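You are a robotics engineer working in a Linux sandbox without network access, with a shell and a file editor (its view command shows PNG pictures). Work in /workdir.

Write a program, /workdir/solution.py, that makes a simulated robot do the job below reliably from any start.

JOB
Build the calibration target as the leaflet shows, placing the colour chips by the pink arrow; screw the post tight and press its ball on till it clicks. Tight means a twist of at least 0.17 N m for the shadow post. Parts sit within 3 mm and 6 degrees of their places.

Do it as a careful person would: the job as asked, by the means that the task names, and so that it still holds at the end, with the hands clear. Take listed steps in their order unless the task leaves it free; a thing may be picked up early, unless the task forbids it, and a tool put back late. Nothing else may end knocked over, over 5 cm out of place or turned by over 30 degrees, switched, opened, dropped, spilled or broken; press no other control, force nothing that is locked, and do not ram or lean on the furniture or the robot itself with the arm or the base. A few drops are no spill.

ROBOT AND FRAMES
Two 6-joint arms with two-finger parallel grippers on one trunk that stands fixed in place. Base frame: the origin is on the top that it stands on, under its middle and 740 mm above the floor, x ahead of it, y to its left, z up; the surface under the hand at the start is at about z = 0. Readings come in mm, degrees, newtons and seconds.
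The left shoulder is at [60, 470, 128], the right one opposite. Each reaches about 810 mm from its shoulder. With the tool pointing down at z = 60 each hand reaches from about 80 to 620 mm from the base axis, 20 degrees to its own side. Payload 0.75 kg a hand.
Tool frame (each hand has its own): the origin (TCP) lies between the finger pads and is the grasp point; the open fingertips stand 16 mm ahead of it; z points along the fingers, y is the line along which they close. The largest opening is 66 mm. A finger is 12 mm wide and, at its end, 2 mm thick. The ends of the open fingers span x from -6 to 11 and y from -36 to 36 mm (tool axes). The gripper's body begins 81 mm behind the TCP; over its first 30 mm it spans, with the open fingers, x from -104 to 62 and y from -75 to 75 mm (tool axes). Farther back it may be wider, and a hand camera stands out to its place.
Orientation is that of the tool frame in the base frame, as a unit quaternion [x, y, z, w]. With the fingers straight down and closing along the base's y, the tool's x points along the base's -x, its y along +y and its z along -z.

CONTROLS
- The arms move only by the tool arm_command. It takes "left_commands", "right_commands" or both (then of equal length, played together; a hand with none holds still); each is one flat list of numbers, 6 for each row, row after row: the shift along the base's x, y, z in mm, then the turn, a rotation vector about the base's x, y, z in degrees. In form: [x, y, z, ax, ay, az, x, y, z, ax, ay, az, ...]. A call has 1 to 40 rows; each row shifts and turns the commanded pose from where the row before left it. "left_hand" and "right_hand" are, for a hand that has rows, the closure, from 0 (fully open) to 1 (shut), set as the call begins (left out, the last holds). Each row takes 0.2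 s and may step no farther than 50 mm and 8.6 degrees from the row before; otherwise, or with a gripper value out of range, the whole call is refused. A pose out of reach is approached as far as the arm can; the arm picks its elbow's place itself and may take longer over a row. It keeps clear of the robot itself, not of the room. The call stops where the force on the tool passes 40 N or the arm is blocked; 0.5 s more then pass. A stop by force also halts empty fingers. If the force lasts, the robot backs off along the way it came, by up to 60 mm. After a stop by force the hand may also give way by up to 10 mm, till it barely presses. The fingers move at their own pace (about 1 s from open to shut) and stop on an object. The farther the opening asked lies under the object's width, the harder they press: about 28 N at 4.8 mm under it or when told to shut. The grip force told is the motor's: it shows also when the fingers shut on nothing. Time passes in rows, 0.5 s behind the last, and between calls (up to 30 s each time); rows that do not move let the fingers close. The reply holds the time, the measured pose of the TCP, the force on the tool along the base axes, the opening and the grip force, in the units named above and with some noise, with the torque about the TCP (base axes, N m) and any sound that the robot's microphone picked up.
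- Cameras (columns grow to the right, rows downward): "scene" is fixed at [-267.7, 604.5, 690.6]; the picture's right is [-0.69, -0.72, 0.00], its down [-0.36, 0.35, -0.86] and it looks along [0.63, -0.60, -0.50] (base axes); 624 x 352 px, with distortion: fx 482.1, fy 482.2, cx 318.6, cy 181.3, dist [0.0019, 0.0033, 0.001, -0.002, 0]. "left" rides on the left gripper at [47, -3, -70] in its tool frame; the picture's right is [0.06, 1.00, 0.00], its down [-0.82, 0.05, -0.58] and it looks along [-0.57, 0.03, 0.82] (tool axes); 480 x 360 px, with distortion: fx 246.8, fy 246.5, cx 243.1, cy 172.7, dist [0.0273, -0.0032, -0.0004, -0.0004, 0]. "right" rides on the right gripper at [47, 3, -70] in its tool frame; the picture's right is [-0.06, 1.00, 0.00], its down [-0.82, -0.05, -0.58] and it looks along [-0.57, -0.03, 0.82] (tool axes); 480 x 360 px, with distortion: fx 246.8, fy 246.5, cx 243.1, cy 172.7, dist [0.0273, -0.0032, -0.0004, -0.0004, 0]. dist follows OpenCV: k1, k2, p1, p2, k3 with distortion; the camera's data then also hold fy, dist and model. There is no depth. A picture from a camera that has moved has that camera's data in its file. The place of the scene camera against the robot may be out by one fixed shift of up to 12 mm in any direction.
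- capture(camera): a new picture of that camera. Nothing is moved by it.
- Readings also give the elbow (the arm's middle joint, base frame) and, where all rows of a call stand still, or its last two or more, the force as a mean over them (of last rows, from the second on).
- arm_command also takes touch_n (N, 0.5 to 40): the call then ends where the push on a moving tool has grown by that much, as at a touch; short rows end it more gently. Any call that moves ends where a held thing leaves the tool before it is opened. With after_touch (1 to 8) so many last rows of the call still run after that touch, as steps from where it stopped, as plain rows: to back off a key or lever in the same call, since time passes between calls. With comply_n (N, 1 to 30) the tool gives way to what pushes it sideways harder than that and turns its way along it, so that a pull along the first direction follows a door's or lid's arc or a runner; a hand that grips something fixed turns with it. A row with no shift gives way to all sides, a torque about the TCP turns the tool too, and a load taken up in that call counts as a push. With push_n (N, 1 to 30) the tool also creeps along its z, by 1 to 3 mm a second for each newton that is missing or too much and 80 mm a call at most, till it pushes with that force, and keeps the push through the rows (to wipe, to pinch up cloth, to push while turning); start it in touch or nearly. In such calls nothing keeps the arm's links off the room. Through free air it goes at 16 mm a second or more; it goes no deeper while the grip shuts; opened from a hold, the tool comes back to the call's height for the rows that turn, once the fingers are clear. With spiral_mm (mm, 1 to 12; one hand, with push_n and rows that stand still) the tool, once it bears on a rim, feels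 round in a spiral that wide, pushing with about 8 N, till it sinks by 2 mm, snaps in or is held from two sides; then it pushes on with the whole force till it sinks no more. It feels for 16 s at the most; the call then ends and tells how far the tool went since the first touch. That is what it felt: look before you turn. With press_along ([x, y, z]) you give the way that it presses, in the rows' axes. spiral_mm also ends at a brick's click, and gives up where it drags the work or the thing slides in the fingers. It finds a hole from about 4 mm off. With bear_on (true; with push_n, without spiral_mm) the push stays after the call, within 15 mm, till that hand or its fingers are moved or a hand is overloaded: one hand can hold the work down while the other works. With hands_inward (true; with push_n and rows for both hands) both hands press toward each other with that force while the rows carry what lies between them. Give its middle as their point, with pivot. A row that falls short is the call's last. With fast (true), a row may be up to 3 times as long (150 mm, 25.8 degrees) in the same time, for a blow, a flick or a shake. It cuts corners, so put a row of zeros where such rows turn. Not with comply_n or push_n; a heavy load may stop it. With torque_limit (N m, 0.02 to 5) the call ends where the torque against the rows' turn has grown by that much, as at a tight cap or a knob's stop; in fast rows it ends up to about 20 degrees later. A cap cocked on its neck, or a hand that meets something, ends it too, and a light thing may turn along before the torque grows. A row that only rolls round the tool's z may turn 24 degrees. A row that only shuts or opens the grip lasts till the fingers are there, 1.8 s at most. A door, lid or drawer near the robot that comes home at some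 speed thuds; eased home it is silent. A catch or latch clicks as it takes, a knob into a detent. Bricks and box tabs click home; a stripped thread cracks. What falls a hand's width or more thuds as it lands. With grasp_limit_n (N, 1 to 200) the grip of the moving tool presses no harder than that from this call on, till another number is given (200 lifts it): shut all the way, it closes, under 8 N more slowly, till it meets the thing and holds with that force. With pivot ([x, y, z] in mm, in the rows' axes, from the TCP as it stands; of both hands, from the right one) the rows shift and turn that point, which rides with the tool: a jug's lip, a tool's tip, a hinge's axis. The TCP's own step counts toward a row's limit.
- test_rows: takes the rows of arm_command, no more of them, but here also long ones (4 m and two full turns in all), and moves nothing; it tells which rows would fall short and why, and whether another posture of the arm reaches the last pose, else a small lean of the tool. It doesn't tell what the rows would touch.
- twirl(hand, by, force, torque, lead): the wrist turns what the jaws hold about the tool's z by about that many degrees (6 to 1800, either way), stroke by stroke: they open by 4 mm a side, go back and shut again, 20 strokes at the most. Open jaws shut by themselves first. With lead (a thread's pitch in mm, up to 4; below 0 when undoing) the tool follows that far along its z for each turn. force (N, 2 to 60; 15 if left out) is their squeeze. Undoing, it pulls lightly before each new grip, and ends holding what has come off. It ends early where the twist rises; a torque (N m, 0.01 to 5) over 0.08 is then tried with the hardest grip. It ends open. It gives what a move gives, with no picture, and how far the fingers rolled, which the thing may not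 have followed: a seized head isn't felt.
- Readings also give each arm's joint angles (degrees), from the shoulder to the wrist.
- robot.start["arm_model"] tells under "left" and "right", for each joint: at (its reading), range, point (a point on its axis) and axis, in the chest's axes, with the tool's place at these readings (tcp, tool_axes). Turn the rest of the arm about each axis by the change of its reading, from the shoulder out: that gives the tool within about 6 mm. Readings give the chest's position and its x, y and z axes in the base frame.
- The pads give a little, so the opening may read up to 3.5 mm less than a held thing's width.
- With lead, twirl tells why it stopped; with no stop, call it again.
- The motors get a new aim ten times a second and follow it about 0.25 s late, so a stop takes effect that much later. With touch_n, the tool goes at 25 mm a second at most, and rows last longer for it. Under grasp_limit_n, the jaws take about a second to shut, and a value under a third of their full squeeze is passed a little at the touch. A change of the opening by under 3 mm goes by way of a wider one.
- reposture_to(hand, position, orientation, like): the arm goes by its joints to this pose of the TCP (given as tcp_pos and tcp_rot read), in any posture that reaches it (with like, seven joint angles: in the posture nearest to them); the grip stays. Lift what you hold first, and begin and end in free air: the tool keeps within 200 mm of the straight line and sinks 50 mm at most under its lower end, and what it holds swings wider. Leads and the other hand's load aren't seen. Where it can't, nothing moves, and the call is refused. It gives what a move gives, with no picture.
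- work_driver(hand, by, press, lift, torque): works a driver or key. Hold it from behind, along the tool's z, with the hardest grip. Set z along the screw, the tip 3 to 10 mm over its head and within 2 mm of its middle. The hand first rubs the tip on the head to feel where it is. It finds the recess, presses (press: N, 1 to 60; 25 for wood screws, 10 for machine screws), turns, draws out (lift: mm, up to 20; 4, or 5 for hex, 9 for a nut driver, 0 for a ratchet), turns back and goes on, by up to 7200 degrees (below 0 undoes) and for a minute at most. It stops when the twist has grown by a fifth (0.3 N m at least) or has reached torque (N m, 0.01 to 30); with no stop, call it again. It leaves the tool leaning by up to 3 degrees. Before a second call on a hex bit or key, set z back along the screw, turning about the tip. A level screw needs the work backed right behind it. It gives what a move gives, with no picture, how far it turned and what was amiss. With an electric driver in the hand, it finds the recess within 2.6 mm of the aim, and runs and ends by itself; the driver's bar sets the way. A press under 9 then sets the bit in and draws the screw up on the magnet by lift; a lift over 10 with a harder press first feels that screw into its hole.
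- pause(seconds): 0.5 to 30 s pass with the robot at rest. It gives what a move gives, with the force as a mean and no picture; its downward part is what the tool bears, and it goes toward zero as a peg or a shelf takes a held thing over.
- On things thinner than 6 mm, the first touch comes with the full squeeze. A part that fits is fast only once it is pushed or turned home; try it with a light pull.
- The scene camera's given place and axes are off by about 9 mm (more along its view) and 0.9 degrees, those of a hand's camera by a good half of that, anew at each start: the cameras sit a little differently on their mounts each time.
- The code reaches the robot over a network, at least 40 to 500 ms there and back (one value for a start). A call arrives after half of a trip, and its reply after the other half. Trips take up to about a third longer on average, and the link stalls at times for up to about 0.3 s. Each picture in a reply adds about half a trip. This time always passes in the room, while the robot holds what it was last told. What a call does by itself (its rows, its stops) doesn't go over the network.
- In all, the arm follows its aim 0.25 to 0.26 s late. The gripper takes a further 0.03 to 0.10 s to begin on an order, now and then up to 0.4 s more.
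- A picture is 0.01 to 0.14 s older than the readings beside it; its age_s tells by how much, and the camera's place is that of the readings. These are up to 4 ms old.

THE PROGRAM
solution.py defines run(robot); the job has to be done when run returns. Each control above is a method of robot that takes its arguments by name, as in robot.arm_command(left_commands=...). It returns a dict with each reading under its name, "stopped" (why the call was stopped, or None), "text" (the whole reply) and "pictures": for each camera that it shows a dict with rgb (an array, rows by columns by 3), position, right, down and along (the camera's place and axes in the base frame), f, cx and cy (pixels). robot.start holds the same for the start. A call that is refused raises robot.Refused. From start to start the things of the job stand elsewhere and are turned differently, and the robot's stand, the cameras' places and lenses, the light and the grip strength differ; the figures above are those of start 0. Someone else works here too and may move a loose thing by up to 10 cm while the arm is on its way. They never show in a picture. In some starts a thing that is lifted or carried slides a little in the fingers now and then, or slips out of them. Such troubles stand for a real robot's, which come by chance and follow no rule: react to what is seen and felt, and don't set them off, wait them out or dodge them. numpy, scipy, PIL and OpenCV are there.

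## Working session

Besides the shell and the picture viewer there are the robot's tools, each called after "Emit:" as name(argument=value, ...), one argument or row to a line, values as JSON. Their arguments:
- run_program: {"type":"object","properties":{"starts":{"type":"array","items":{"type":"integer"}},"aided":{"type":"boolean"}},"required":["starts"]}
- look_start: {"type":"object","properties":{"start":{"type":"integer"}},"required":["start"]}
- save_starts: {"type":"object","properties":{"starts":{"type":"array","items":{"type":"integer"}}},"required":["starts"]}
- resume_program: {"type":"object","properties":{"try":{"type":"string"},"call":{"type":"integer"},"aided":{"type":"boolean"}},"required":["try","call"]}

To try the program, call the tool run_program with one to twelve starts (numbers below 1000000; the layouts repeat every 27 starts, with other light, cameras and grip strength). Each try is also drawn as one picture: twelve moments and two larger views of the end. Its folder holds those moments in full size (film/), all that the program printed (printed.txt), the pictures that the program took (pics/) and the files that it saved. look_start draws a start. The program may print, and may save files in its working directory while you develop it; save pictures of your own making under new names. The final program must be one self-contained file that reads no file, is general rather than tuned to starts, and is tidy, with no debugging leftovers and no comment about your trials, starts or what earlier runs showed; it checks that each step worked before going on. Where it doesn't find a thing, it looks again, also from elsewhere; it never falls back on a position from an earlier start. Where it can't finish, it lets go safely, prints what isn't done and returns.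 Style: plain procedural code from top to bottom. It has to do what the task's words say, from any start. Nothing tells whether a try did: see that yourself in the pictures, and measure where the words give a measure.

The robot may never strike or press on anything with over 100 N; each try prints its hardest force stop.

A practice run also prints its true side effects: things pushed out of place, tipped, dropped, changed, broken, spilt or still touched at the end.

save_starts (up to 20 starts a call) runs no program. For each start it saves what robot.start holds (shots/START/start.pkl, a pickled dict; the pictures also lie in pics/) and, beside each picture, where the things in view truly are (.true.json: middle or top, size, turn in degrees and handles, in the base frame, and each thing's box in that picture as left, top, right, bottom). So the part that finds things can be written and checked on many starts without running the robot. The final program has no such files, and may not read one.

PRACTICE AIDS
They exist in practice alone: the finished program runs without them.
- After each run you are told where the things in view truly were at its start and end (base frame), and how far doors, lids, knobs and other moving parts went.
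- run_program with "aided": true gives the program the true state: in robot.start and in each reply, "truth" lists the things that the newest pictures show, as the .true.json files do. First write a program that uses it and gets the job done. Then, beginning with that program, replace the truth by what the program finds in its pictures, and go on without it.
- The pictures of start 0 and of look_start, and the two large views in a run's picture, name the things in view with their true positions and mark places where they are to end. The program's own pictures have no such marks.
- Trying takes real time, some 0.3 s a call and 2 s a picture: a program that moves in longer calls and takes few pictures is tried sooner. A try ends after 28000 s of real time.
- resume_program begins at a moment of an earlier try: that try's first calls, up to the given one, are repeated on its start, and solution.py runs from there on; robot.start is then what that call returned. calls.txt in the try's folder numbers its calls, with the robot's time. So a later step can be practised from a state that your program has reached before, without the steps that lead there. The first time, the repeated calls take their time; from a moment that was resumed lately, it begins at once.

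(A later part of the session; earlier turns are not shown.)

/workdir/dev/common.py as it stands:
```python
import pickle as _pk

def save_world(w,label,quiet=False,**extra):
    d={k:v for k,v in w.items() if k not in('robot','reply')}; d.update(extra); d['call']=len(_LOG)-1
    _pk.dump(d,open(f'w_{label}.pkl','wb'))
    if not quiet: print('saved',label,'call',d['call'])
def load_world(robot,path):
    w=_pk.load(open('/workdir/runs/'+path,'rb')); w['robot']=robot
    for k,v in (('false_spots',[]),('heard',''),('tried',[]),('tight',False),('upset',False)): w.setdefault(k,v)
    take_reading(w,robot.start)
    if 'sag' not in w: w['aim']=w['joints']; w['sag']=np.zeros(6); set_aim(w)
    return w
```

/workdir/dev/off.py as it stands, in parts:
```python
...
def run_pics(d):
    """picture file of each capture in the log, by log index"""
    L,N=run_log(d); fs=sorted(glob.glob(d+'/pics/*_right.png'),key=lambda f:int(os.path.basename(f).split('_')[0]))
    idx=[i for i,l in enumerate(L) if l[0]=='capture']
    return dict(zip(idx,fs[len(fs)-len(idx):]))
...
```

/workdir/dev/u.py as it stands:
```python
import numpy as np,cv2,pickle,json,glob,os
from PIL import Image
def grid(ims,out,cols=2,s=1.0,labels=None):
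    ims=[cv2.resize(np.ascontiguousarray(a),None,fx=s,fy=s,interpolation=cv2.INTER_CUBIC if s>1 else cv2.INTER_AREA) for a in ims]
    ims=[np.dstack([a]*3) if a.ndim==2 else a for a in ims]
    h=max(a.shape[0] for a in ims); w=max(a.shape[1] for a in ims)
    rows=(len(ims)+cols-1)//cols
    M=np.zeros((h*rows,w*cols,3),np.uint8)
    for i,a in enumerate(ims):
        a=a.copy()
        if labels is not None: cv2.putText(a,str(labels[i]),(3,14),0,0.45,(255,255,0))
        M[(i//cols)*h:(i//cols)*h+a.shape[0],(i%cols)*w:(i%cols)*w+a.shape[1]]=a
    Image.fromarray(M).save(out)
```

Emit:
resume_program(
  try="034_start85",
  call=485,
)

```text
start 85: the program ran to its end; ended at 1031 s after 56 calls; force stops 0; side effects: none; picture: runs/037_start85/film.png
truly, at the start (base frame, mm): target plate middle [392.0, -188.0, 30.0], turned -159.0 degrees; black target ring middle [328.0, -519.0, 13.0], turned 156.0 degrees; grey target ring middle [195.0, -366.0, 12.0], turned -78.0 degrees; white target ring middle [408.0, -399.0, 17.0], turned 83.0 degrees; red colour chip middle [402.0, 39.0, 19.0], turned -164.0 degrees; orange colour chip middle [336.0, -7.0, 19.0], turned 73.0 degrees; yellow colour chip middle [232.0, -21.0, 19.0], turned -123.0 degrees; green colour chip middle [430.0, -47.0, 19.0], turned -70.0 degrees; blue colour chip middle [386.0, -52.0, 19.0], turned 100.0 degrees; purple colour chip middle [243.0, -102.0, 19.0], turned 49.0 degrees; shadow post middle [501.0, -495.0, 42.0], turned -166.0 degrees; post ball middle [474.0, -362.0, 20.0], turned -111.0 degrees; blue t-shirt middle [508.0, 408.0, 39.0], its own corners (two of the hem, then the upper outer ends) [[569.0, 434.0, 5.0], [518.0, 386.0, 5.0], [401.0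, 419.0, 5.0], [484.0, 448.0, 5.0]], the middle of its top edge [492.0, 429.0, 82.0], 17% lying open; laundry basket middle [490.0, 288.0, 38.0], turned -180.0 degrees; orange t-shirt middle [480.0, 189.0, 39.0], its own corners (two of the hem, then the upper outer ends) [[475.0, 108.0, 6.0], [457.0, 184.0, 5.0], [578.0, 206.0, 5.0], [407.0, 128.0, 7.0]], the middle of its top edge [533.0, 281.0, 6.0], 17% lying open; target kit board middle [360.0, -232.0, 8.0], turned -90.0 degrees
truly, at the end (base frame, mm): target plate middle [390.0, -190.0, 30.0], turned -159.0 degrees; black target ring middle [390.0, -190.0, 32.0], turned -84.0 degrees; grey target ring middle [390.0, -191.0, 33.0], turned -66.0 degrees; white target ring middle [390.0, -191.0, 33.0], turned 104.0 degrees; red colour chip middle [411.0, -246.0, 35.0], turned -70.0 degrees; orange colour chip middle [331.0, -180.0, 35.0], turned 80.0 degrees; yellow colour chip middle [429.0, -144.0, 35.0], turned -130.0 degrees; green colour chip middle [353.0, -236.0, 35.0], turned -39.0 degrees; blue colour chip middle [449.0, -200.0, 35.0], turned 81.0 degrees; purple colour chip middle [369.0, -134.0, 35.0], turned 20.0 degrees; shadow post middle [390.0, -190.0, 70.0], turned 11.0 degrees; post ball middle [390.0, -190.0, 105.0], turned -121.0 degrees; target kit board middle [360.0, -232.0, 8.0], turned -90.0 degrees; blue t-shirt middle [508.0, 408.0, 39.0], its own corners (two of the hem, then the upper outer ends) [[569.0, 434.0, 5.0], [518.0, 386.0, 5.0], [401.0, 419.0, 5.0], [484.0, 448.0, 5.0]], the middle of its top edge [492.0, 429.0, 82.0], 17% lying open; leaflet middle [624.0, -195.0, 133.0], turned -90.0 degrees; laundry basket middle [490.0, 288.0, 38.0], turned -180.0 degrees
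case 034_start85 485
[text] 50 heard: snap
The calibration target is built.
cpu 3.4 calls 56
```

Emit:
resume_program(
  try="033_start57",
  call=284,
)

```text
start 57: the program ran to its end; ended at 2791 s after 1264 calls; force stops 0; side effects: none; picture: runs/038_start57/film.png
truly, at the start (base frame, mm): target plate middle [360.0, -187.0, 30.0], turned -90.0 degrees; black target ring middle [326.0, -439.0, 17.0], turned -95.0 degrees; grey target ring middle [460.0, -519.0, 14.0], turned 8.0 degrees; white target ring middle [256.0, -370.0, 17.0], turned -127.0 degrees; red colour chip middle [430.0, 13.0, 19.0], turned -82.0 degrees; orange colour chip middle [385.0, 2.0, 19.0], turned 102.0 degrees; yellow colour chip middle [267.0, 45.0, 19.0], turned 173.0 degrees; green colour chip middle [467.0, -33.0, 19.0], turned 6.0 degrees; blue colour chip middle [299.0, -45.0, 19.0], turned -170.0 degrees; purple colour chip middle [195.0, -66.0, 9.0], turned 24.0 degrees; shadow post middle [418.0, -423.0, 42.0], turned -61.0 degrees; post ball middle [285.0, -486.0, 20.0], turned 10.0 degrees; blue t-shirt middle [508.0, 408.0, 39.0], its own corners (two of the hem, then the upper outer ends) [[569.0, 433.0, 5.0], [518.0, 386.0, 5.0], [401.0, 419.0, 5.0], [484.0, 448.0, 5.0]], the middle of its top edge [492.0, 428.0, 82.0], 17% lying open; laundry basket middle [490.0, 287.0, 38.0], turned -180.0 degrees; target kit board middle [360.0, -232.0, 8.0], turned -90.0 degrees; orange t-shirt middle [480.0, 189.0, 39.0], its own corners (two of the hem, then the upper outer ends) [[475.0, 108.0, 6.0], [457.0, 184.0, 5.0], [578.0, 205.0, 5.0], [407.0, 128.0, 7.0]], the middle of its top edge [533.0, 281.0, 6.0], 17% lying open
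truly, at the end (base frame, mm): target plate middle [360.0, -187.0, 30.0], turned -90.0 degrees; black target ring middle [360.0, -187.0, 33.0], turned -61.0 degrees; grey target ring middle [360.0, -186.0, 33.0], turned 141.0 degrees; white target ring middle [359.0, -186.0, 33.0], turned -112.0 degrees; red colour chip middle [420.0, -187.0, 35.0], turned -90.0 degrees; orange colour chip middle [330.0, -238.0, 35.0], turned 150.0 degrees; yellow colour chip middle [331.0, -135.0, 35.0], turned 120.0 degrees; green colour chip middle [390.0, -238.0, 35.0], turned 30.0 degrees; blue colour chip middle [390.0, -135.0, 35.0], turned 150.0 degrees; purple colour chip middle [300.0, -187.0, 35.0], turned 0.0 degrees; shadow post middle [461.0, -411.0, 20.0], turned -78.0 degrees; post ball middle [285.0, -486.0, 20.0], turned 10.0 degrees; blue t-shirt middle [508.0, 408.0, 39.0], its own corners (two of the hem, then the upper outer ends) [[569.0, 433.0, 5.0], [518.0, 386.0, 5.0], [401.0, 419.0, 5.0], [484.0, 448.0, 5.0]], the middle of its top edge [492.0, 428.0, 82.0], 17% lying open; laundry basket middle [490.0, 287.0, 38.0], turned -180.0 degrees; orange t-shirt middle [480.0, 189.0, 39.0], its own corners (two of the hem, then the upper outer ends) [[475.0, 108.0, 6.0], [457.0, 184.0, 5.0], [578.0, 205.0, 5.0], [407.0, 128.0, 7.0]], the middle of its top edge [533.0, 281.0, 6.0], 17% lying open; target kit board middle [360.0, -232.0, 8.0], turned -90.0 degrees
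case 033_start57 284
120 the post was not found
218 the post was not found
324 the post was not found
431 the post was not found
538 the post was not found
[text] 636 right hand out of reach, approached as far as the arm can: row 23 (row 23: the arm would meet the ro
654 the post was not found
752 the post was not found
850 the post was not found
956 the post was not found
1054 the post was not found
[text] 1128 right hand out of reach, approached as far as the arm can: row 23 (row 23: the arm would meet the ro
1162 the post was not found
1260 the post was not found
Not done: the post is not fitted, the post is not tight
cpu 193.0 calls 1264
```

Emit:
resume_program(
  try="033_start77",
  call=144,
)

```text
start 77: the program ran to its end; ended at 347 s after 36 calls; force stops 0; side effects: none; picture: runs/039_start77/film.png
truly, at the start (base frame, mm): target plate middle [360.0, -187.0, 30.0], turned -90.0 degrees; black target ring middle [503.0, -124.0, 17.0], turned -172.0 degrees; grey target ring middle [207.0, -351.0, 16.0], turned 151.0 degrees; white target ring middle [379.0, -466.0, 17.0], turned -179.0 degrees; red colour chip middle [356.0, 33.0, 19.0], turned -10.0 degrees; orange colour chip middle [307.0, 12.0, 19.0], turned 140.0 degrees; yellow colour chip middle [190.0, 50.0, 9.0], turned -152.0 degrees; green colour chip middle [411.0, -31.0, 19.0], turned 158.0 degrees; blue colour chip middle [334.0, -37.0, 19.0], turned 14.0 degrees; purple colour chip middle [216.0, -75.0, 19.0], turned 122.0 degrees; shadow post middle [271.0, -342.0, 42.0], turned -76.0 degrees; post ball middle [323.0, -405.0, 20.0], turned 24.0 degrees; blue t-shirt middle [508.0, 408.0, 39.0], its own corners (two of the hem, then the upper outer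 ends) [[569.0, 434.0, 5.0], [518.0, 386.0, 5.0], [401.0, 419.0, 5.0], [484.0, 448.0, 5.0]], the middle of its top edge [492.0, 429.0, 82.0], 17% lying open; laundry basket middle [490.0, 288.0, 38.0], turned -180.0 degrees; orange t-shirt middle [480.0, 189.0, 39.0], its own corners (two of the hem, then the upper outer ends) [[475.0, 108.0, 6.0], [457.0, 184.0, 5.0], [578.0, 206.0, 5.0], [407.0, 128.0, 7.0]], the middle of its top edge [533.0, 281.0, 6.0], 17% lying open; target kit board middle [360.0, -232.0, 8.0], turned -90.0 degrees
truly, at the end (base frame, mm): target plate middle [360.0, -187.0, 30.0], turned -90.0 degrees; black target ring middle [360.0, -187.0, 33.0], turned 55.0 degrees; grey target ring middle [359.0, -187.0, 33.0], turned 168.0 degrees; white target ring middle [360.0, -187.0, 33.0], turned -135.0 degrees; red colour chip middle [421.0, -187.0, 35.0], turned -90.0 degrees; orange colour chip middle [330.0, -239.0, 35.0], turned 150.0 degrees; yellow colour chip middle [330.0, -135.0, 35.0], turned -150.0 degrees; green colour chip middle [411.0, -31.0, 19.0], turned 158.0 degrees; blue colour chip middle [334.0, -37.0, 19.0], turned 14.0 degrees; purple colour chip middle [216.0, -75.0, 19.0], turned 122.0 degrees; shadow post middle [271.0, -342.0, 42.0], turned -76.0 degrees; post ball middle [323.0, -405.0, 20.0], turned 24.0 degrees; target kit board middle [360.0, -232.0, 8.0], turned -90.0 degrees; blue t-shirt middle [508.0, 408.0, 39.0], its own corners (two of the hem, then the upper outer ends) [[569.0, 434.0, 5.0], [518.0, 386.0, 5.0], [401.0, 419.0, 5.0], [484.0, 448.0, 5.0]], the middle of its top edge [492.0, 429.0, 82.0], 17% lying open; leaflet middle [631.0, -177.0, 133.0], turned -90.0 degrees; laundry basket middle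 [490.0, 288.0, 38.0], turned -180.0 degrees
case 033_start77 144
19 the plate was not where it had been
Not done: the post is not tight
cpu 3.5 calls 36
```

```bash
cd /workdir/dev; python3 show.py 038_start57 locate look_for | head -14; python3 show.py 035_start88 drag pregrasp locate | head -24; python3 - <<'E'
from off import *
ims=[];lab=[]
for r,ks in (('038_start57',[16,18,20,22,24,26,28,30]),('035_start88',[3,12,31,33])):
    P=run_pics('/workdir/runs/'+r)
    for a in ks:
        k=max(k for k in P if k<=a); ims.append(np.array(Image.open(P[k]).convert('RGB'))); lab.append(r[-3:]+':'+str(k))
montage(ims,'/workdir/dev/a.png',4,1.0,lab)
E
```

```text
5 locate post 0.75 (array([ 429.9, -420.2,   42.3]), 0, array([0.2, 0.2, 0.9]))
20 locate post 0.21 (array([ 444.8, -417.2,   42.3]), 0, array([5.8, 0.1, 0.8]))
24 look_for post 0.31 (array([ 367.8, -281.3,   24.9]), 83, array([-71.3, 136. , -16.6]))
44 locate post 0.15 (array([  70.7, -587.9,   15.6]), 83, array([ 0.9,  1. , -0.2]))
48 look_for post 0.14 (array([ 154.7, -511.8,   15.9]), 83, array([84.9, 77.2,  0.2]))
84 locate post 0.15 (array([  71.8, -588.4,   16.4]), 83, array([-0.3,  0.4,  0.5]))
88 look_for post 0.14 (array([ 140.7, -590.3,   16.1]), 86, array([68.7, -1.6,  0.2]))
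304 locate post 0.16 (array([  84.3, -573.4,   15.9]), 82, array([14.7, 15.6,  0.6]))
308 look_for post 0.18 (array([  86.9, -571.4,   15.3]), 83, array([17.3, 17.6, -0.1]))
426 locate post 0.24 (array([  71.6, -598.7,   15.2]), 83, array([-4.8, -9.9, -0.3]))
431 look_for post 0.29 (array([ 178.2, -589.4,   13.2]), 88, array([101.8,  -0.6,  -2.4]))
518 locate post 0.17 (array([  57. , -592.8,   31.7]), 0, array([-7.4, -4.4, 15.9]))
522 look_for post 0.16 (array([ 181.7, -495.8,   19.3]), 81, array([117.3,  92.5,   3.4]))
592 locate post 0.16 (array([  71.5, -588.9,   16.3]), 83, array([0.1, 0. , 0.6]))
3 locate yellow 0.62 (array([ 527.1, -113.3,   16.2]), 54, array([ 0. ,  0.2, -0.3]))
6 drag  {'step': array([-0.  , -0.  , -6.32]), 'at': array([1.83, 0.79, 1.71]), 'force': array([0.4, 0.5, 1.9])}
7 drag  {'step': array([-15.  ,  25.98,   0.  ]), 'at': array([-12.24,  25.42,   1.15]), 'force': array([-4.5, -5.2,  0.1])}
8 drag  {'step': array([ 0.,  0., 30.]), 'at': array([-13.98,  26.19,  25.92]), 'force': array([-0.1,  1. , -2.9])}
12 locate yellow 0.47 (array([520.1, -86.1,  15.3]), 54, array([ 8. ,  1.2, -0.9]))
15 drag  {'step': array([-0.  , -0.  , -7.58]), 'at': array([-0.24, -2.33, -0.03]), 'force': array([1.2, 0.8, 2.1])}
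16 drag  {'step': array([ 0., 30.,  0.]), 'at': array([-2.81, 26.78, -2.25]), 'force': array([-5.3, -5.2,  0.2])}
17 drag  {'step': array([ 0.,  0., 30.]), 'at': array([-4.9 , 25.24, 20.36]), 'force': array([-0.4,  0.8, -2.6])}
21 locate yellow 0.49 (array([520.8, -55.8,  16.1]), 55, array([0.7, 0.3, 0.8]))
25 drag  {'step': array([-0.  , -0.  , -9.13]), 'at': array([-0.53,  1.  ,  0.72]), 'force': array([1.3, 0.8, 2.3])}
26 drag  {'step': array([ -0., -30.,   0.]), 'at': array([ -0.28, -29.69,  -4.09]), 'force': array([ 6. ,  6.4, -1.1])}
27 drag  {'step': array([ 0.,  0., 30.]), 'at': array([ -0.85, -30.56,  20.1 ]), 'force': array([-0.3,  0.6, -3.6])}
31 locate yellow 0.51 (array([521.4, -85.3,  15.4]), 56, array([ 0.6,  0.5, -0.6]))
33 pregrasp yellow 0.33 0.22 (array([-6.5, -2.1,  9.6]), 56) pitch -82.5 gap 38.0
37 locate yellow 0.48 (array([524.1, -83.3,  15.5]), 63, array([2.7, 2. , 0.1]))
39 pregrasp yellow 0.31 0.17 (array([-4.8, -3.2,  9.6]), 63) pitch 90.0 gap 30.0
43 locate yellow 0.46 (array([524.2, -82.5,  15.6]), 64, array([0.1, 0.8, 0.1]))
45 pregrasp yellow 0.28 0.36 (array([-1.6, -5. ,  8.4]), 90) pitch 90.0 gap 30.0
49 locate yellow 0.48 (array([522.3, -82.4,  17.2]), 73, array([-1.9,  0.1,  1.7]))
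52 drag  {'step': array([-0.  , -0.  , -7.43]), 'at': array([-0.26, -0.11, -0.4 ]), 'force': array([0.9, 0.3, 2.4])}
53 drag  {'step': array([-15.  , -25.98,   0.  ]), 'at': array([-15.79, -26.28,  -6.37]), 'force': array([ 5.2,  5. , -1.2])}
54 drag  {'step': array([ 0.,  0., 30.]), 'at': array([-16.79, -27.54,  17.25]), 'force': array([-0.5,  0.3, -3.6])}
58 locate yellow 0.44 (array([ 515.1, -102.3,   25.2]), 69, array([7.8, 6.1, 8. ]))
60 pregrasp yellow 0.41 0.54 (array([10.7, -9.9, -9.8]), 50) pitch -30.0 gap 38.0
```

View /workdir/dev/a.png

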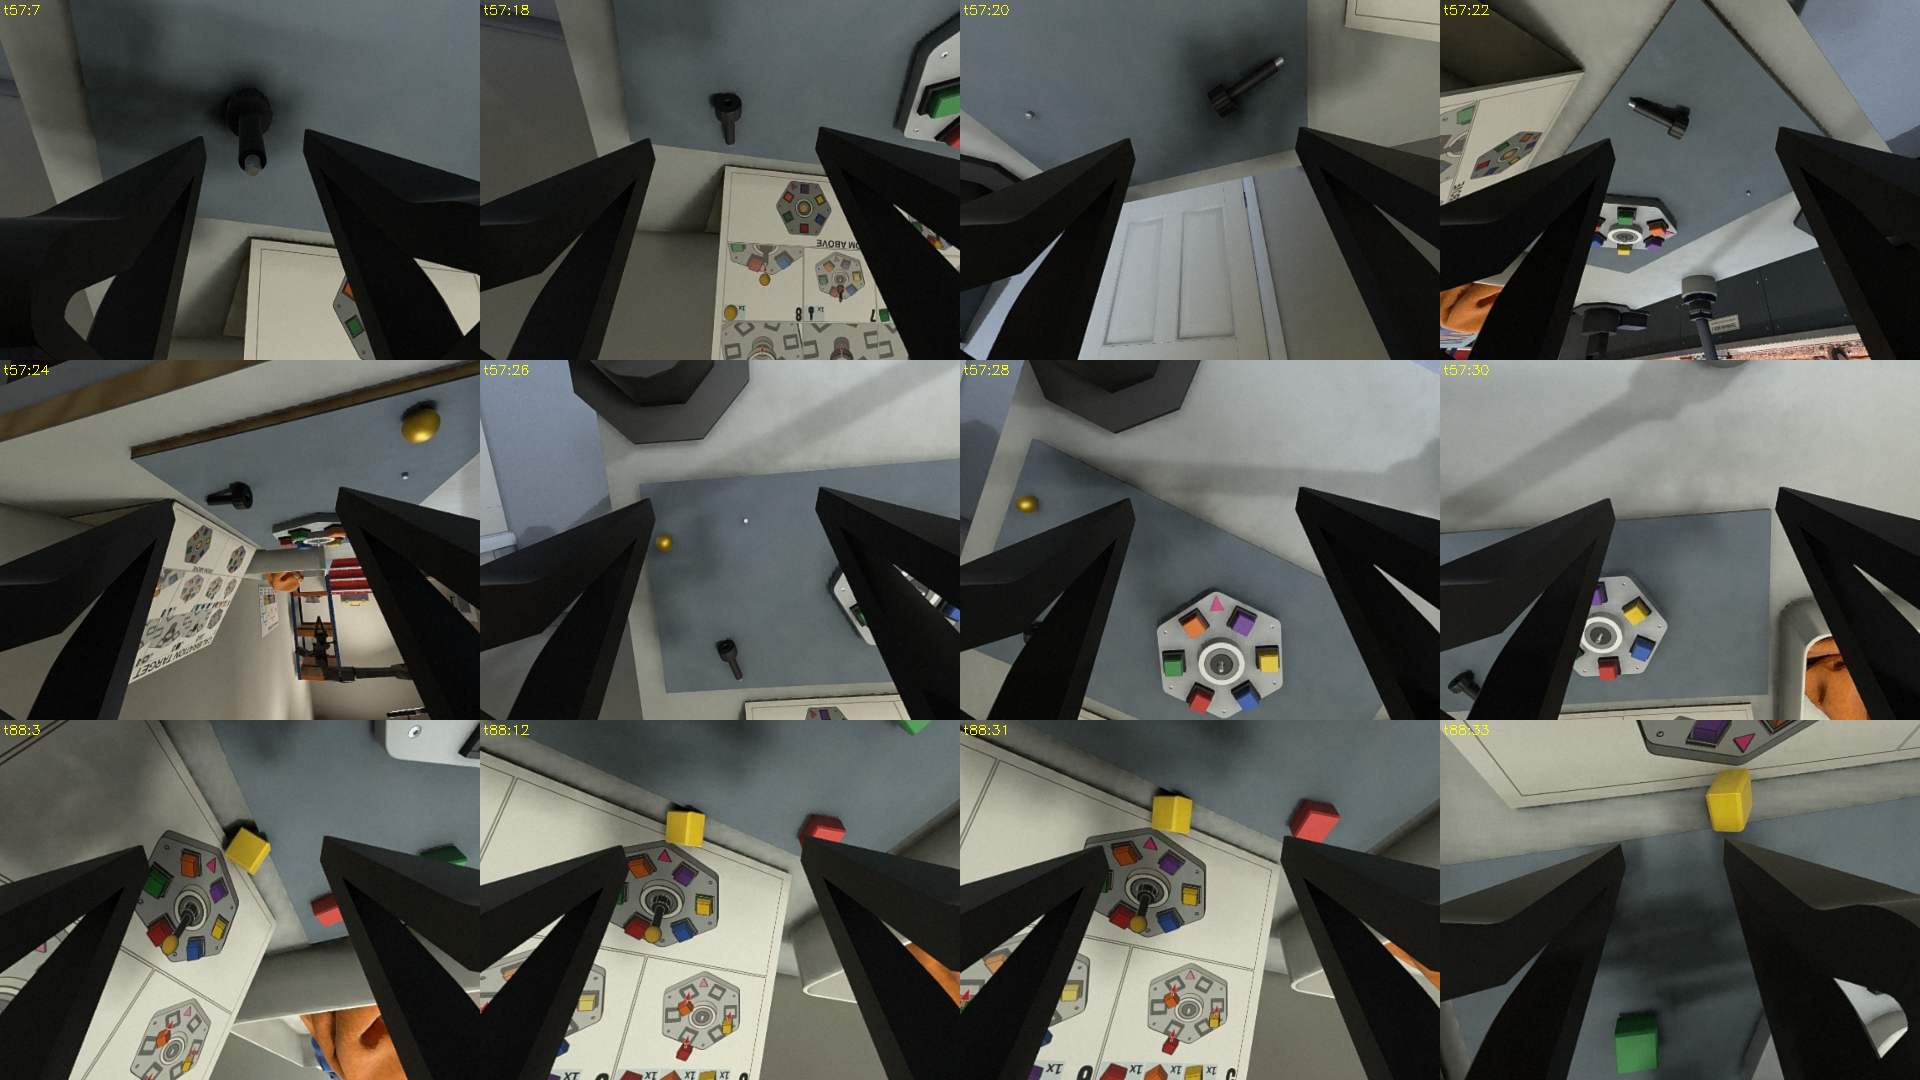

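```bash
cd /workdir; ls; wc -l src/*; cat dev/build.sh; cat src/10_core.py src/20_vision.py
```

```text
__pycache__
dev
pics
runs
shots
solution.py
src
start0
  325 src/10_core.py
  204 src/20_vision.py
  206 src/30_plate.py
  103 src/40_parts.py
  236 src/50_search.py
  181 src/60_grasp.py
  166 src/70_handle.py
  306 src/80_fit.py
   84 src/85_run.py
 1811 total
#!/bin/bash
# build.sh main.py : development build
cd /workdir; cat src/[0-8]*.py dev/common.py $@ dev/rec.py > solution.py; python3 -m py_compile solution.py && wc -l solution.py
"""Builds the calibration target: three rings, six colour chips, the shadow post and its ball.

Lengths are in mm, angles in degrees and poses are 4 x 4 matrices. The right hand does the work
and is guided by its own camera, which is first calibrated on its fingers and on the plate.
The dict w holds all that is known about the robot and the table.
"""
import cv2
import numpy as np
from numpy.linalg import inv, norm
from scipy.ndimage import map_coordinates
from scipy.optimize import least_squares
from scipy.spatial.transform import Rotation

JOINTS = [0, 1, 3, 4, 5, 6]
DEAD_BAND = np.array([0.25, 0.53, 0.38, 0.10, 0.10, 0.22])
MAX_GAP = 66.0
UP = np.array([0.0, 0.0, 1.0])


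class Mishap(Exception):
    """An attempt at a step went wrong."""


# ---------------------------------------------------------------- geometry

def pose(rotation=None, position=(0, 0, 0)):
    result = np.eye(4)
    if rotation is not None:
        result[:3, :3] = rotation
    result[:3, 3] = position
    return result


def turn(vector):
    return Rotation.from_rotvec(vector, degrees=True).as_matrix()


def turn_vector(rotation):
    return Rotation.from_matrix(rotation).as_rotvec(degrees=True)


def yawed(angle, position=(0, 0, 0)):
    return pose(turn([0, 0, angle]), position)


def shift(x, y, z):
    return pose(None, (x, y, z))


def from_six(six):
    return pose(turn(six[3:]), six[:3])


def to_six(transform):
    return np.r_[transform[:3, 3], turn_vector(transform[:3, :3])]


def nudged(place, six):
    """The pose shifted along, and turned about, the axes of the frame that it is given in."""
    return pose(turn(six[3:]) @ place[:3, :3], place[:3, 3] + six[:3])


def difference(place, reference):
    return np.r_[place[:3, 3] - reference[:3, 3], turn_vector(place[:3, :3] @ reference[:3, :3].T)]


def apply(transform, points):
    return np.asarray(points, float) @ transform[:3, :3].T + transform[:3, 3]


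def unit(vectors):
    return vectors / np.maximum(norm(vectors, axis=-1, keepdims=True), 1e-9)


def angle_between(a, b):
    return np.degrees(np.arccos(np.clip(unit(np.asarray(a, float)) @ unit(np.asarray(b, float)), -1, 1)))


def tilt_of(transform):
    return angle_between(transform[:3, 2], [0, 0, 1])


def hand_down(yaw, pitch=0.0, roll=0.0):
    """Tool axes with the fingers down; the camera looks toward yaw, and pitch raises its gaze."""
    return turn([0, 0, yaw]) @ turn([0, -pitch, 0]) @ turn([roll, 0, 0]) @ np.diag([-1.0, 1.0, -1.0])


def grid(*axes):
    return np.stack(np.meshgrid(*axes, indexing="ij"), -1).astype(float)


def circle(count):
    angles = np.arange(count) * 2 * np.pi / count
    return np.c_[np.cos(angles), np.sin(angles), np.zeros(count)]


# ---------------------------------------------------------------- kinematics

def read_arm(start, side):
    model = start["arm_model"][side]
    chest = pose(Rotation.from_matrix(np.transpose(start["chest axes"])).as_matrix(), start["chest position"])
    tool = pose(Rotation.from_matrix(np.transpose(model["tool_axes"])).as_matrix(), model["tcp"])
    return {"at": np.array(model["at"])[JOINTS], "range": np.array(model["range"])[JOINTS],
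            "points": apply(chest, model["point"])[JOINTS],
            "axes": unit(np.array(model["axis"])[JOINTS] @ chest[:3, :3].T), "tool": chest @ tool}


def chain(arm, joints):
    """Tool poses and their Jacobians for rows of joint angles."""
    frames = np.tile(np.eye(4), (len(joints), 1, 1))
    axes, points = [], []
    for j, (axis, point) in enumerate(zip(arm["axes"], arm["points"])):
        axes.append(frames[:, :3, :3] @ axis)
        points.append(frames[:, :3, :3] @ point + frames[:, :3, 3])
        step = np.tile(np.eye(4), (len(joints), 1, 1))
        step[:, :3, :3] = turn(np.outer(joints[:, j] - arm["at"][j], axis))
        step[:, :3, 3] = point - step[:, :3, :3] @ point
        frames = frames @ step
    frames = frames @ arm["tool"]
    axes, points = np.stack(axes, 1), np.stack(points, 1)
    sweeps = np.radians(np.cross(axes, frames[:, None, :3, 3] - points))
    return frames, np.concatenate([sweeps, axes], 2).transpose(0, 2, 1)


def forward(arm, joints):
    frames = chain(arm, np.atleast_2d(joints))[0]
    return frames if np.ndim(joints) == 2 else frames[0]


def inverse(arm, targets, seeds):
    """Joint angles for a stack of tool poses, and whether each is reached."""
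    joints = np.array(np.broadcast_to(seeds, (len(targets), 6)), float)
    for _ in range(25):
        frames, jacobian = chain(arm, joints)
        error = np.c_[targets[:, :3, 3] - frames[:, :3, 3],
                      turn_vector(targets[:, :3, :3] @ frames[:, :3, :3].transpose(0, 2, 1))]
        if np.abs(error).max() < 0.002:
            break
        across = jacobian.transpose(0, 2, 1)
        step = np.linalg.solve(across @ jacobian + 0.002 * np.eye(6), across @ error[..., None])[..., 0]
        joints += step * np.minimum(1, 25 / np.maximum(np.abs(step).max(1, keepdims=True), 1e-9))
    return joints, np.abs(error).max(1) < 0.05


def true_tool(w, joints=None):
    """Where the tool really is at these joint readings."""
    return w["level"] @ forward(w["arm"], (w["joints"] if joints is None else joints) + w["offsets"])


def reach(w, targets):
    """Joint readings for a stack of true tool poses, and each one's room to the joint limits."""
    targets = inv(w["level"]) @ targets
    outward = targets[:, :2, 3] - 200 * targets[:, :2, 2] - w["arm"]["points"][0, :2]
    bearing = np.degrees(np.arctan2(outward[:, 1], outward[:, 0]))
    heading = np.degrees(np.arctan2(-targets[:, 0, 1], targets[:, 1, 1]))
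    seeds = np.tile([0.0, 10, 85, 0, 80, 0], (len(targets), 1))
    seeds[:, 0], seeds[:, 5] = bearing, bearing - heading
    joints, reached = inverse(w["arm"], targets, seeds)
    joints = (joints - w["offsets"] + 180) % 360 - 180
    limits = w["arm"]["range"].copy()
    limits[2, 0], limits[3], limits[4, 0] = 37, (-80, 80), 12
    room = np.minimum(joints - limits[:, 0], limits[:, 1] - joints).min(1)
    return joints, np.where(reached, room, -99.0)


# ---------------------------------------------------------------- motion

def read_pose(reply, side):
    return pose(Rotation.from_quat(reply[side + "_tcp_rot"]).as_matrix(), reply[side + "_tcp_pos"])


def take_reading(w, reply):
    seed = np.array(reply["right_joint angles"])[JOINTS]
    w["joints"] = inverse(w["arm"], read_pose(reply, "right")[None], seed)[0][0]
    w["gap"] = reply["right_finger_gap"]
    w["reply"] = reply
    w["heard"] += str(reply.get("heard", ""))
    return reply


def rows_between(poses):
    rows = []
    for a, b in zip(poses[:-1], poses[1:]):
        row = difference(b, a)
        count = int(max(norm(row[:3]) / 49, norm(row[3:]) / 8.5)) + 1
        rows += [row / count] * count
    return rows


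def send(w, rows, gap=None, **options):
    if gap is not None:
        options["right_hand"] = float(np.clip(1 - gap / MAX_GAP, 0, 1))
    for first in range(0, len(rows), 40):
        reply = take_reading(w, w["robot"].arm_command(right_commands=np.ravel(rows[first:first + 40]).tolist(), **options))
        if reply["stopped"] or "out of reach" in reply["text"]:
            w["aim"] = w["joints"]
            break
    return reply


def set_aim(w):
    """Gives the arm its aim outright, so that the steps that follow start from a known pose."""
    aim = forward(w["arm"], w["aim"])
    take_reading(w, w["robot"].reposture_to(hand="right", position=aim[:3, 3].tolist(), like=w["reply"]["right_joint angles"],
                                            orientation=Rotation.from_matrix(aim[:3, :3]).as_quat().tolist()))


def follow(w, path, gap=None, trust=1.0, **options):
    """Runs through rows of joint angles, aiming past each by the joints' sag and dead band.

    Trust is the share of the final miss that is taken for lasting sag, not for chance or contact.
    """
    before, sag = w["joints"], w["sag"]
    aims, expected, slack = [w["aim"]], before, w["aim"] - before - sag
    for joints in path:
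        moving = np.abs(joints - expected) > 0.05
        slack = np.where(moving, np.sign(joints - expected) * DEAD_BAND, slack)
        if len(aims) == 1:
            aims.append(before + slack + sag)
        expected = np.where(moving, joints, expected)
        aims.append(expected + slack + sag)
    w["aim"] = aims[-1]
    reply = send(w, rows_between(forward(w["arm"], np.array(aims))), gap, **options)
    if w["aim"] is aims[-1]:
        lead = aims[-1] - w["joints"] - sag
        driven = np.abs(np.diff(np.vstack([before, path]), axis=0)).sum(0) > 0.3
        w["sag"] = sag + trust * (lead - np.where(driven, slack, np.clip(lead, -DEAD_BAND, DEAD_BAND)))
    check_hold(w)
    return reply


def nearby_joints(w, tools):
    joints, reached = inverse(w["arm"], inv(w["level"]) @ np.array(tools), w["joints"] + w["offsets"])
    if not reached.all():
        raise Mishap("a move is out of the arm's reach")
    return joints - w["offsets"]


def glide(w, target, step=15.0, **options):
    """Moves the tool along a straight line to a true pose."""
    here = true_tool(w)
    way = difference(target, here)
    count = int(max(norm(way[:3]) / step, norm(way[3:]) / 6)) + 1
    return follow(w, nearby_joints(w, [nudged(here, way * (i + 1) / count) for i in range(count)]), **options)


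def arrive(w, target, way, point, within):
    """Comes to a pose along a way, with the play of every joint taken up.

    The run is repeated until a point of the tool frame ends near enough to its line.
    """
    start, goal = nearby_joints(w, [shift(*(-12 * way)) @ target, target])
    run, sag = np.where(goal < start, -1, 1) * np.maximum(np.abs(goal - start), 0.5), w["sag"]
    for attempt in range(7):
        reply = follow(w, [goal - run * left for left in (1, 1, 0.7, 0.4, 0.15, 0)], trust=0.6 if attempt else 0.9)
        miss = apply(true_tool(w), point) - apply(target, point)
        note("arrive", attempt=attempt, miss=miss, along=miss @ way)
        if attempt and norm(miss) > 7:
            w["sag"] = sag
            raise Mishap("something is in the hand's way")
        if reply["stopped"] or (norm(np.cross(miss, way)) < within * (1 + attempt / 8) and norm(miss) < 4):
            break


def sweep(w, start, goal, step=42.0):
    """Joint angles from one posture to another, with the tool never dipping below its ends."""
    coarse = true_tool(w, np.linspace(start, goal, 21))
    length = norm(np.diff(coarse[:, :3, 3], axis=0), axis=1).max() * 20
    swing = norm(turn_vector(coarse[1:, :3, :3] @ coarse[:-1, :3, :3].transpose(0, 2, 1)), axis=1).max() * 20
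    path = np.linspace(start, goal, int(max(length / step, swing / 7.8)) + 2)[1:]
    frames = true_tool(w, path)
    frames[:, 2, 3] = np.maximum(frames[:, 2, 3], coarse[[0, -1], 2, 3].min())
    lifted, reached = inverse(w["arm"], inv(w["level"]) @ frames, path + w["offsets"])
    return list(np.where((reached & (lifted[:, 2] > 33))[:, None], lifted - w["offsets"], path))


def raised(w, joints, height):
    """The posture with the tool that high, drawn in toward the shoulder if its reach needs that."""
    frame = true_tool(w, joints)
    if frame[2, 3] >= height:
        return joints
    inward = np.r_[unit(w["arm"]["points"][0, :2] - frame[:2, 3]), 0]
    options = [shift(*(inward * d + UP * (height - frame[2, 3]))) @ frame for d in (0, 10, 20, 35, 55, 80, -15, -30)]
    found, room = reach(w, np.array(options))
    found[:, 5] = joints[5] + (found[:, 5] - joints[5] + 180) % 360 - 180
    return found[np.argmax(room > 0)] if (room > 0).any() else joints


def route(w, target, height, step=42.0):
    """Joint angles that lead up to a height, across, and down to a true pose."""
    goal, room = reach(w, target[None])
    if room[0] < 0:
        raise Mishap("a place is out of the arm's reach")
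    stops = [w["joints"], raised(w, w["joints"], height), raised(w, goal[0], height), goal[0]]
    legs = [sweep(w, a, b, step) for a, b in zip(stops[:-1], stops[1:]) if np.abs(a - b).max() > 0.01]
    return np.array([joints for leg in legs for joints in leg + leg[-1:]][:-1] or [goal[0]])


def set_gap(w, gap, **options):
    return send(w, [np.zeros(6)], gap, **options)


def roll_to(w, angle, **options):
    """Turns the wrist alone."""
    path = np.linspace(w["joints"], np.r_[w["joints"][:5], angle], int(abs(angle - w["joints"][5]) / 8) + 2)
    return follow(w, path[1:], trust=0, **options)


def back_away(w, height=130):
    """Lifts the hand clear; an empty one first lets go of whatever it may have closed on."""
    if w["held"] is None:
        set_gap(w, w["gap"] + 16)
    follow(w, sweep(w, w["joints"], raised(w, w["joints"], height), 20))


def park_left_arm(w):
    """Takes the left hand out to its own side, clear of the right arm."""
    arm = read_arm(w["robot"].start, "left")
    for _ in range(3):
        joints = np.array(w["reply"]["left_joint angles"])[JOINTS]
        if abs(joints[0]) < 15:
            return
        rows = rows_between(forward(arm, np.linspace(joints, [0, -5, 80, 0, 105, 0], 20)))
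        take_reading(w, w["robot"].arm_command(left_commands=np.ravel(rows[:40]).tolist()))
    raise Mishap("the left arm does not get out of the way")


# ---------------------------------------------------------------- camera

FINGER_BACK = np.array([[8.45, 1.72, 16], [15.76, 17.22, -20]])
FINGER_FACE = np.array([[-1.12, -0.22, 16], [-21.4, 5.5, -40]])
FINGER_BLADE = np.array([[8.45, -0.3, 16], [8.45, 1.72, 16], [-1.12, -0.3, 16], [19.8, 25.8, -40], [19.8, 5.5, -40],
                         [-21.4, 5.5, -40], [-21.4, 25.8, -40], [-32, 8.5, -70], [-32, 38, -70], [22, 38, -55]])
FINGER_ROOT = np.array([[25, 13, -37], [25, 60, -37], [25, 60, -55], [25, 8, -55], [5, 8, -55], [5, 60, -55]])


def reported_camera(picture):
    axes = np.column_stack([picture["right"], picture["down"], picture["along"]])
    return pose(Rotation.from_matrix(axes).as_matrix(), picture["position"])


def project(view, points):
    """Pixels of points given in the base frame."""
    local = apply(inv(view["camera"]), points)
    depth = np.maximum(local[..., 2], 1.0)
    x, y = np.clip(local[..., 0] / depth, -2, 2), np.clip(local[..., 1] / depth, -2, 2)
    k1, k2, p1, p2, k3 = view["dist"]
    r = x * x + y * y
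    gain = 1 + r * (k1 + r * (k2 + r * k3))
    return np.stack([view["cx"] + view["f"] * (x * gain + 2 * p1 * x * y + p2 * (r + 2 * x * x)),
                     view["cy"] + view["fy"] * (y * gain + p1 * (r + 2 * y * y) + 2 * p2 * x * y)], -1)


def sight_lines(view, pixels):
    matrix = np.array([[view["f"], 0, view["cx"]], [0, view["fy"], view["cy"]], [0, 0, 1.0]])
    flat = cv2.undistortPoints(np.reshape(pixels, (-1, 1, 2)).astype(float), matrix, np.array(view["dist"], float))
    return unit(np.c_[flat[:, 0], np.ones(len(flat))]) @ view["camera"][:3, :3].T


def sample(image, pixels):
    flat = np.reshape(pixels, (-1, 2)).T[::-1]
    if image.ndim == 2:
        return map_coordinates(image, flat, order=1, mode="nearest").reshape(pixels.shape[:-1])
    return np.stack([sample(image[..., c], pixels) for c in range(image.shape[2])], -1)


def is_free(free, pixels):
    column, row = np.round(pixels[..., 0]).astype(int), np.round(pixels[..., 1]).astype(int)
    inside = (column >= 2) & (column < free.shape[1] - 2) & (row >= 2) & (row < free.shape[0] - 2)
    return inside & (free[np.where(inside, row, 0), np.where(inside, column, 0)] > 0)


def without(view, bodies, margin=2):
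    """The view with the outlines of some convex bodies marked as hidden."""
    free = view["free"].copy()
    for points in bodies:
        hull = cv2.convexHull(np.round(project(view, points)).astype(np.int32))
        cv2.fillConvexPoly(free, hull, 0)
        cv2.polylines(free, [hull], True, 0, 2 * margin + 1)
    return dict(view, free=free)


def on_both_fingers(points, gap):
    return [(points + [0, gap / 2, 0]) * [1, side, 1] for side in (1, -1)]


def locate_view(w, view):
    """Gives a view its camera pose and finger mask under the present calibration."""
    view["tool"] = true_tool(w, view["joints"])
    view["camera"] = view["tool"] @ w["mount"]
    view["free"] = np.ones(view["grey"].shape, np.uint8)
    fingers = on_both_fingers(FINGER_BLADE, view["gap"]) + on_both_fingers(FINGER_ROOT, view["gap"])
    view["free"] = without(view, [apply(view["tool"], points) for points in fingers])["free"]
    return view


def edge_field(colour):
    """The edges of a picture as complex numbers: their strength, and twice their direction."""
    logs = np.log(colour + 25)
    field = ((cv2.Sobel(logs, -1, 1, 0) + 1j * cv2.Sobel(logs, -1, 0, 1)) ** 2).mean(2)
    field /= np.abs(field) + 0.04
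    return cv2.GaussianBlur(field.real, (0, 0), 0.8) + 1j * cv2.GaussianBlur(field.imag, (0, 0), 0.8)


def look(w):
    picture = w["robot"].capture(camera="right")["pictures"]["right"]
    tool = reported_camera(picture) @ inv(w["nominal_mount"])
    w["joints"] = inverse(w["arm"], tool[None], w["joints"])[0][0]
    colour = cv2.GaussianBlur(np.asarray(picture["rgb"], np.float32), (0, 0), 0.7)
    view = {key: picture[key] for key in ("f", "fy", "cx", "cy", "dist")}
    view.update(colour=colour, grey=cv2.cvtColor(colour, cv2.COLOR_RGB2GRAY), edges=edge_field(colour),
                joints=w["joints"], gap=w["gap"])
    return locate_view(w, view)


def laid_on(view, image, points):
    """The picture laid onto a grid of points, and which of them it shows."""
    pixels = project(view, points).astype(np.float32)
    flat = cv2.remap(image, pixels[..., 0], pixels[..., 1], cv2.INTER_LINEAR, borderMode=cv2.BORDER_REPLICATE)
    return flat, is_free(view["free"], pixels)


def mosaic(views, images, points):
    """The mean of one image per view over a grid of points, with near and steep views counting most."""
    total, weight = 0.0, 1e-12
    for view, image in zip(views, images):
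        flat, shown = laid_on(view, np.float32(image), points)
        sight = view["camera"][:3, 3] - points
        trust = shown * (sight[..., 2] / (sight ** 2).sum(-1)) ** 3
        total, weight = total + flat * trust, weight + trust
    return np.float32(total / weight)


# ---------------------------------------------------------------- fitting outlines to pictures
#
# An outline function takes the eye's place in a thing's own frame and gives rows of
# (point, direction along the edge, direction across it, sign). With sign 1 the picture gets
# brighter across the edge; with sign 0 any change of colour counts.

def edge_rows(points, along, across, sign):
    points = np.asarray(points, float)
    return np.c_[points, np.broadcast_to(along, points.shape), np.broadcast_to(across, points.shape),
                 np.full(len(points), float(sign))]


def measure_edges(view, place, outline, span):
    """Seeks each edge point across its edge: points, pixels found, normals and contrasts."""
    rows = outline(apply(inv(place), view["camera"][:3, 3]))
    pixels = project(view, apply(place, rows[:, :3]))
    free = is_free(view["free"], pixels)
    rows, pixels = rows[free], pixels[free]
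    along = unit(project(view, apply(place, rows[:, :3] + 0.1 * rows[:, 3:6])) - pixels)
    across = project(view, apply(place, rows[:, :3] + 0.1 * rows[:, 6:9])) - pixels
    normals = np.c_[-along[:, 1], along[:, 0]]
    normals *= np.where((normals * across).sum(1) < 0, -1, 1)[:, None]
    steps = np.arange(-span - 1.5, span + 1.6, 0.5)
    line = pixels[:, None] + steps[:, None] * normals[:, None]
    profile = sum(sample(view["colour"], line + side * along[:, None]) for side in (-1, 0, 1)) / 3
    change = profile[:, 4:] - profile[:, :-4]
    slope = np.where(rows[:, 9:] > 0, change.mean(2), norm(change, axis=2) / np.sqrt(3))
    steps = steps[2:-2]
    peak = (slope[:, 1:-1] >= slope[:, :-2]) & (slope[:, 1:-1] > slope[:, 2:]) & is_free(view["free"], line[:, 3:-3])
    merit = np.where(peak, slope[:, 1:-1], 0) * np.exp(-(steps[1:-1] / span) ** 2)
    best, index = merit.argmax(1) + 1, np.arange(len(rows))
    before, top, after = (slope[index, best + k] for k in (-1, 0, 1))
    offset = steps[best] + 0.25 * np.clip((before - after) / np.minimum(before - 2 * top + after, -1e-6), -1, 1)
    contrast = np.where(merit.max(1) > 0, top, 0) / (profile.mean((1, 2)) + 25)
    return rows[:, :3], pixels + offset[:, None] * normals, normals, contrast


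def fit_outline(views, guess, outline, spread, spans=(5, 3, 2), start=None):
    """Fits a thing's pose to its edges in several views, held near the guess by spread.

    Spread is the expected error along and about the views' axes. Gives the pose, the share of
    its visible edge points that lie on an edge of the picture, and the number of those points.
    """
    six = np.zeros(6) if start is None else difference(start, guess)
    prior = 1 / np.asarray(spread, float) ** 2
    share, count = 0.0, 0
    for span in spans:
        found = [measure_edges(view, nudged(guess, six), outline, span) for view in views]
        contrast = np.concatenate([edges[3] for edges in found])
        if len(contrast) < 6:
            return guess, 0.0, 0

        def misses(values):
            place = nudged(guess, values)
            return np.concatenate([((project(view, apply(place, points)) - pixels) * normals).sum(1)
                                   for view, (points, pixels, normals, _) in zip(views, found)])

        miss = misses(six)
        jacobian = np.column_stack([(misses(six + 0.01 * axis) - miss) / 0.01 for axis in np.eye(6)])
        trust, step, left = np.clip((contrast - 0.02) / 0.06, 0, 1), np.zeros(6), miss
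        for width in (span, span / 2, span / 3, span / 4):
            weight = trust / (1 + (left / width) ** 2) ** 2 / (0.45 * span) ** 2
            step = -np.linalg.solve(jacobian.T @ (jacobian * weight[:, None]) + np.diag(prior),
                                    jacobian.T @ (weight * miss) + prior * six)
            left = miss + jacobian @ step
        six = six + step
        good = trust * np.exp(-(left / 1.0) ** 2)
        share, count = good.mean(), good.sum()
    return nudged(guess, six), share, count


def match_outline(views, outline, axes, points):
    """How well the outline, turned by axes, lies on edges at each of some points near each other."""
    total, weight = 0.0, 12.0
    for view in views:
        place = pose(axes, points.mean(0))
        rows = outline(apply(inv(place), view["camera"][:3, 3]))
        along = project(view, apply(place, rows[:, :3] + 0.1 * rows[:, 3:6])) - project(view, apply(place, rows[:, :3]))
        pixels = project(view, points[:, None] + rows[:, :3] @ axes.T)
        free = is_free(view["free"], pixels)
        at = np.where(free[..., None], np.round(pixels), 0).astype(int)
        total -= (free * view["edges"][at[..., 1], at[..., 0]] * (unit(along) @ [1, -1j]) ** 2).real.sum(1)
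        weight += free.sum(1)
    return total / weight


def best_views(views, point, count=3):
    """The views that show the surroundings of a point best."""
    rated = []
    for view in views:
        sight = view["camera"][:3, 3] - point
        shown = is_free(view["free"], project(view, point + 18 * circle(6))).mean()
        if shown > 0.4 and sight @ view["camera"][:3, 2] < 0:
            rated.append((shown * sight[2] / (sight @ sight), view))
    rated.sort(key=lambda entry: -entry[0])
    return [view for rating, view in rated[:count] if rating > 0.4 * rated[0][0]]
```

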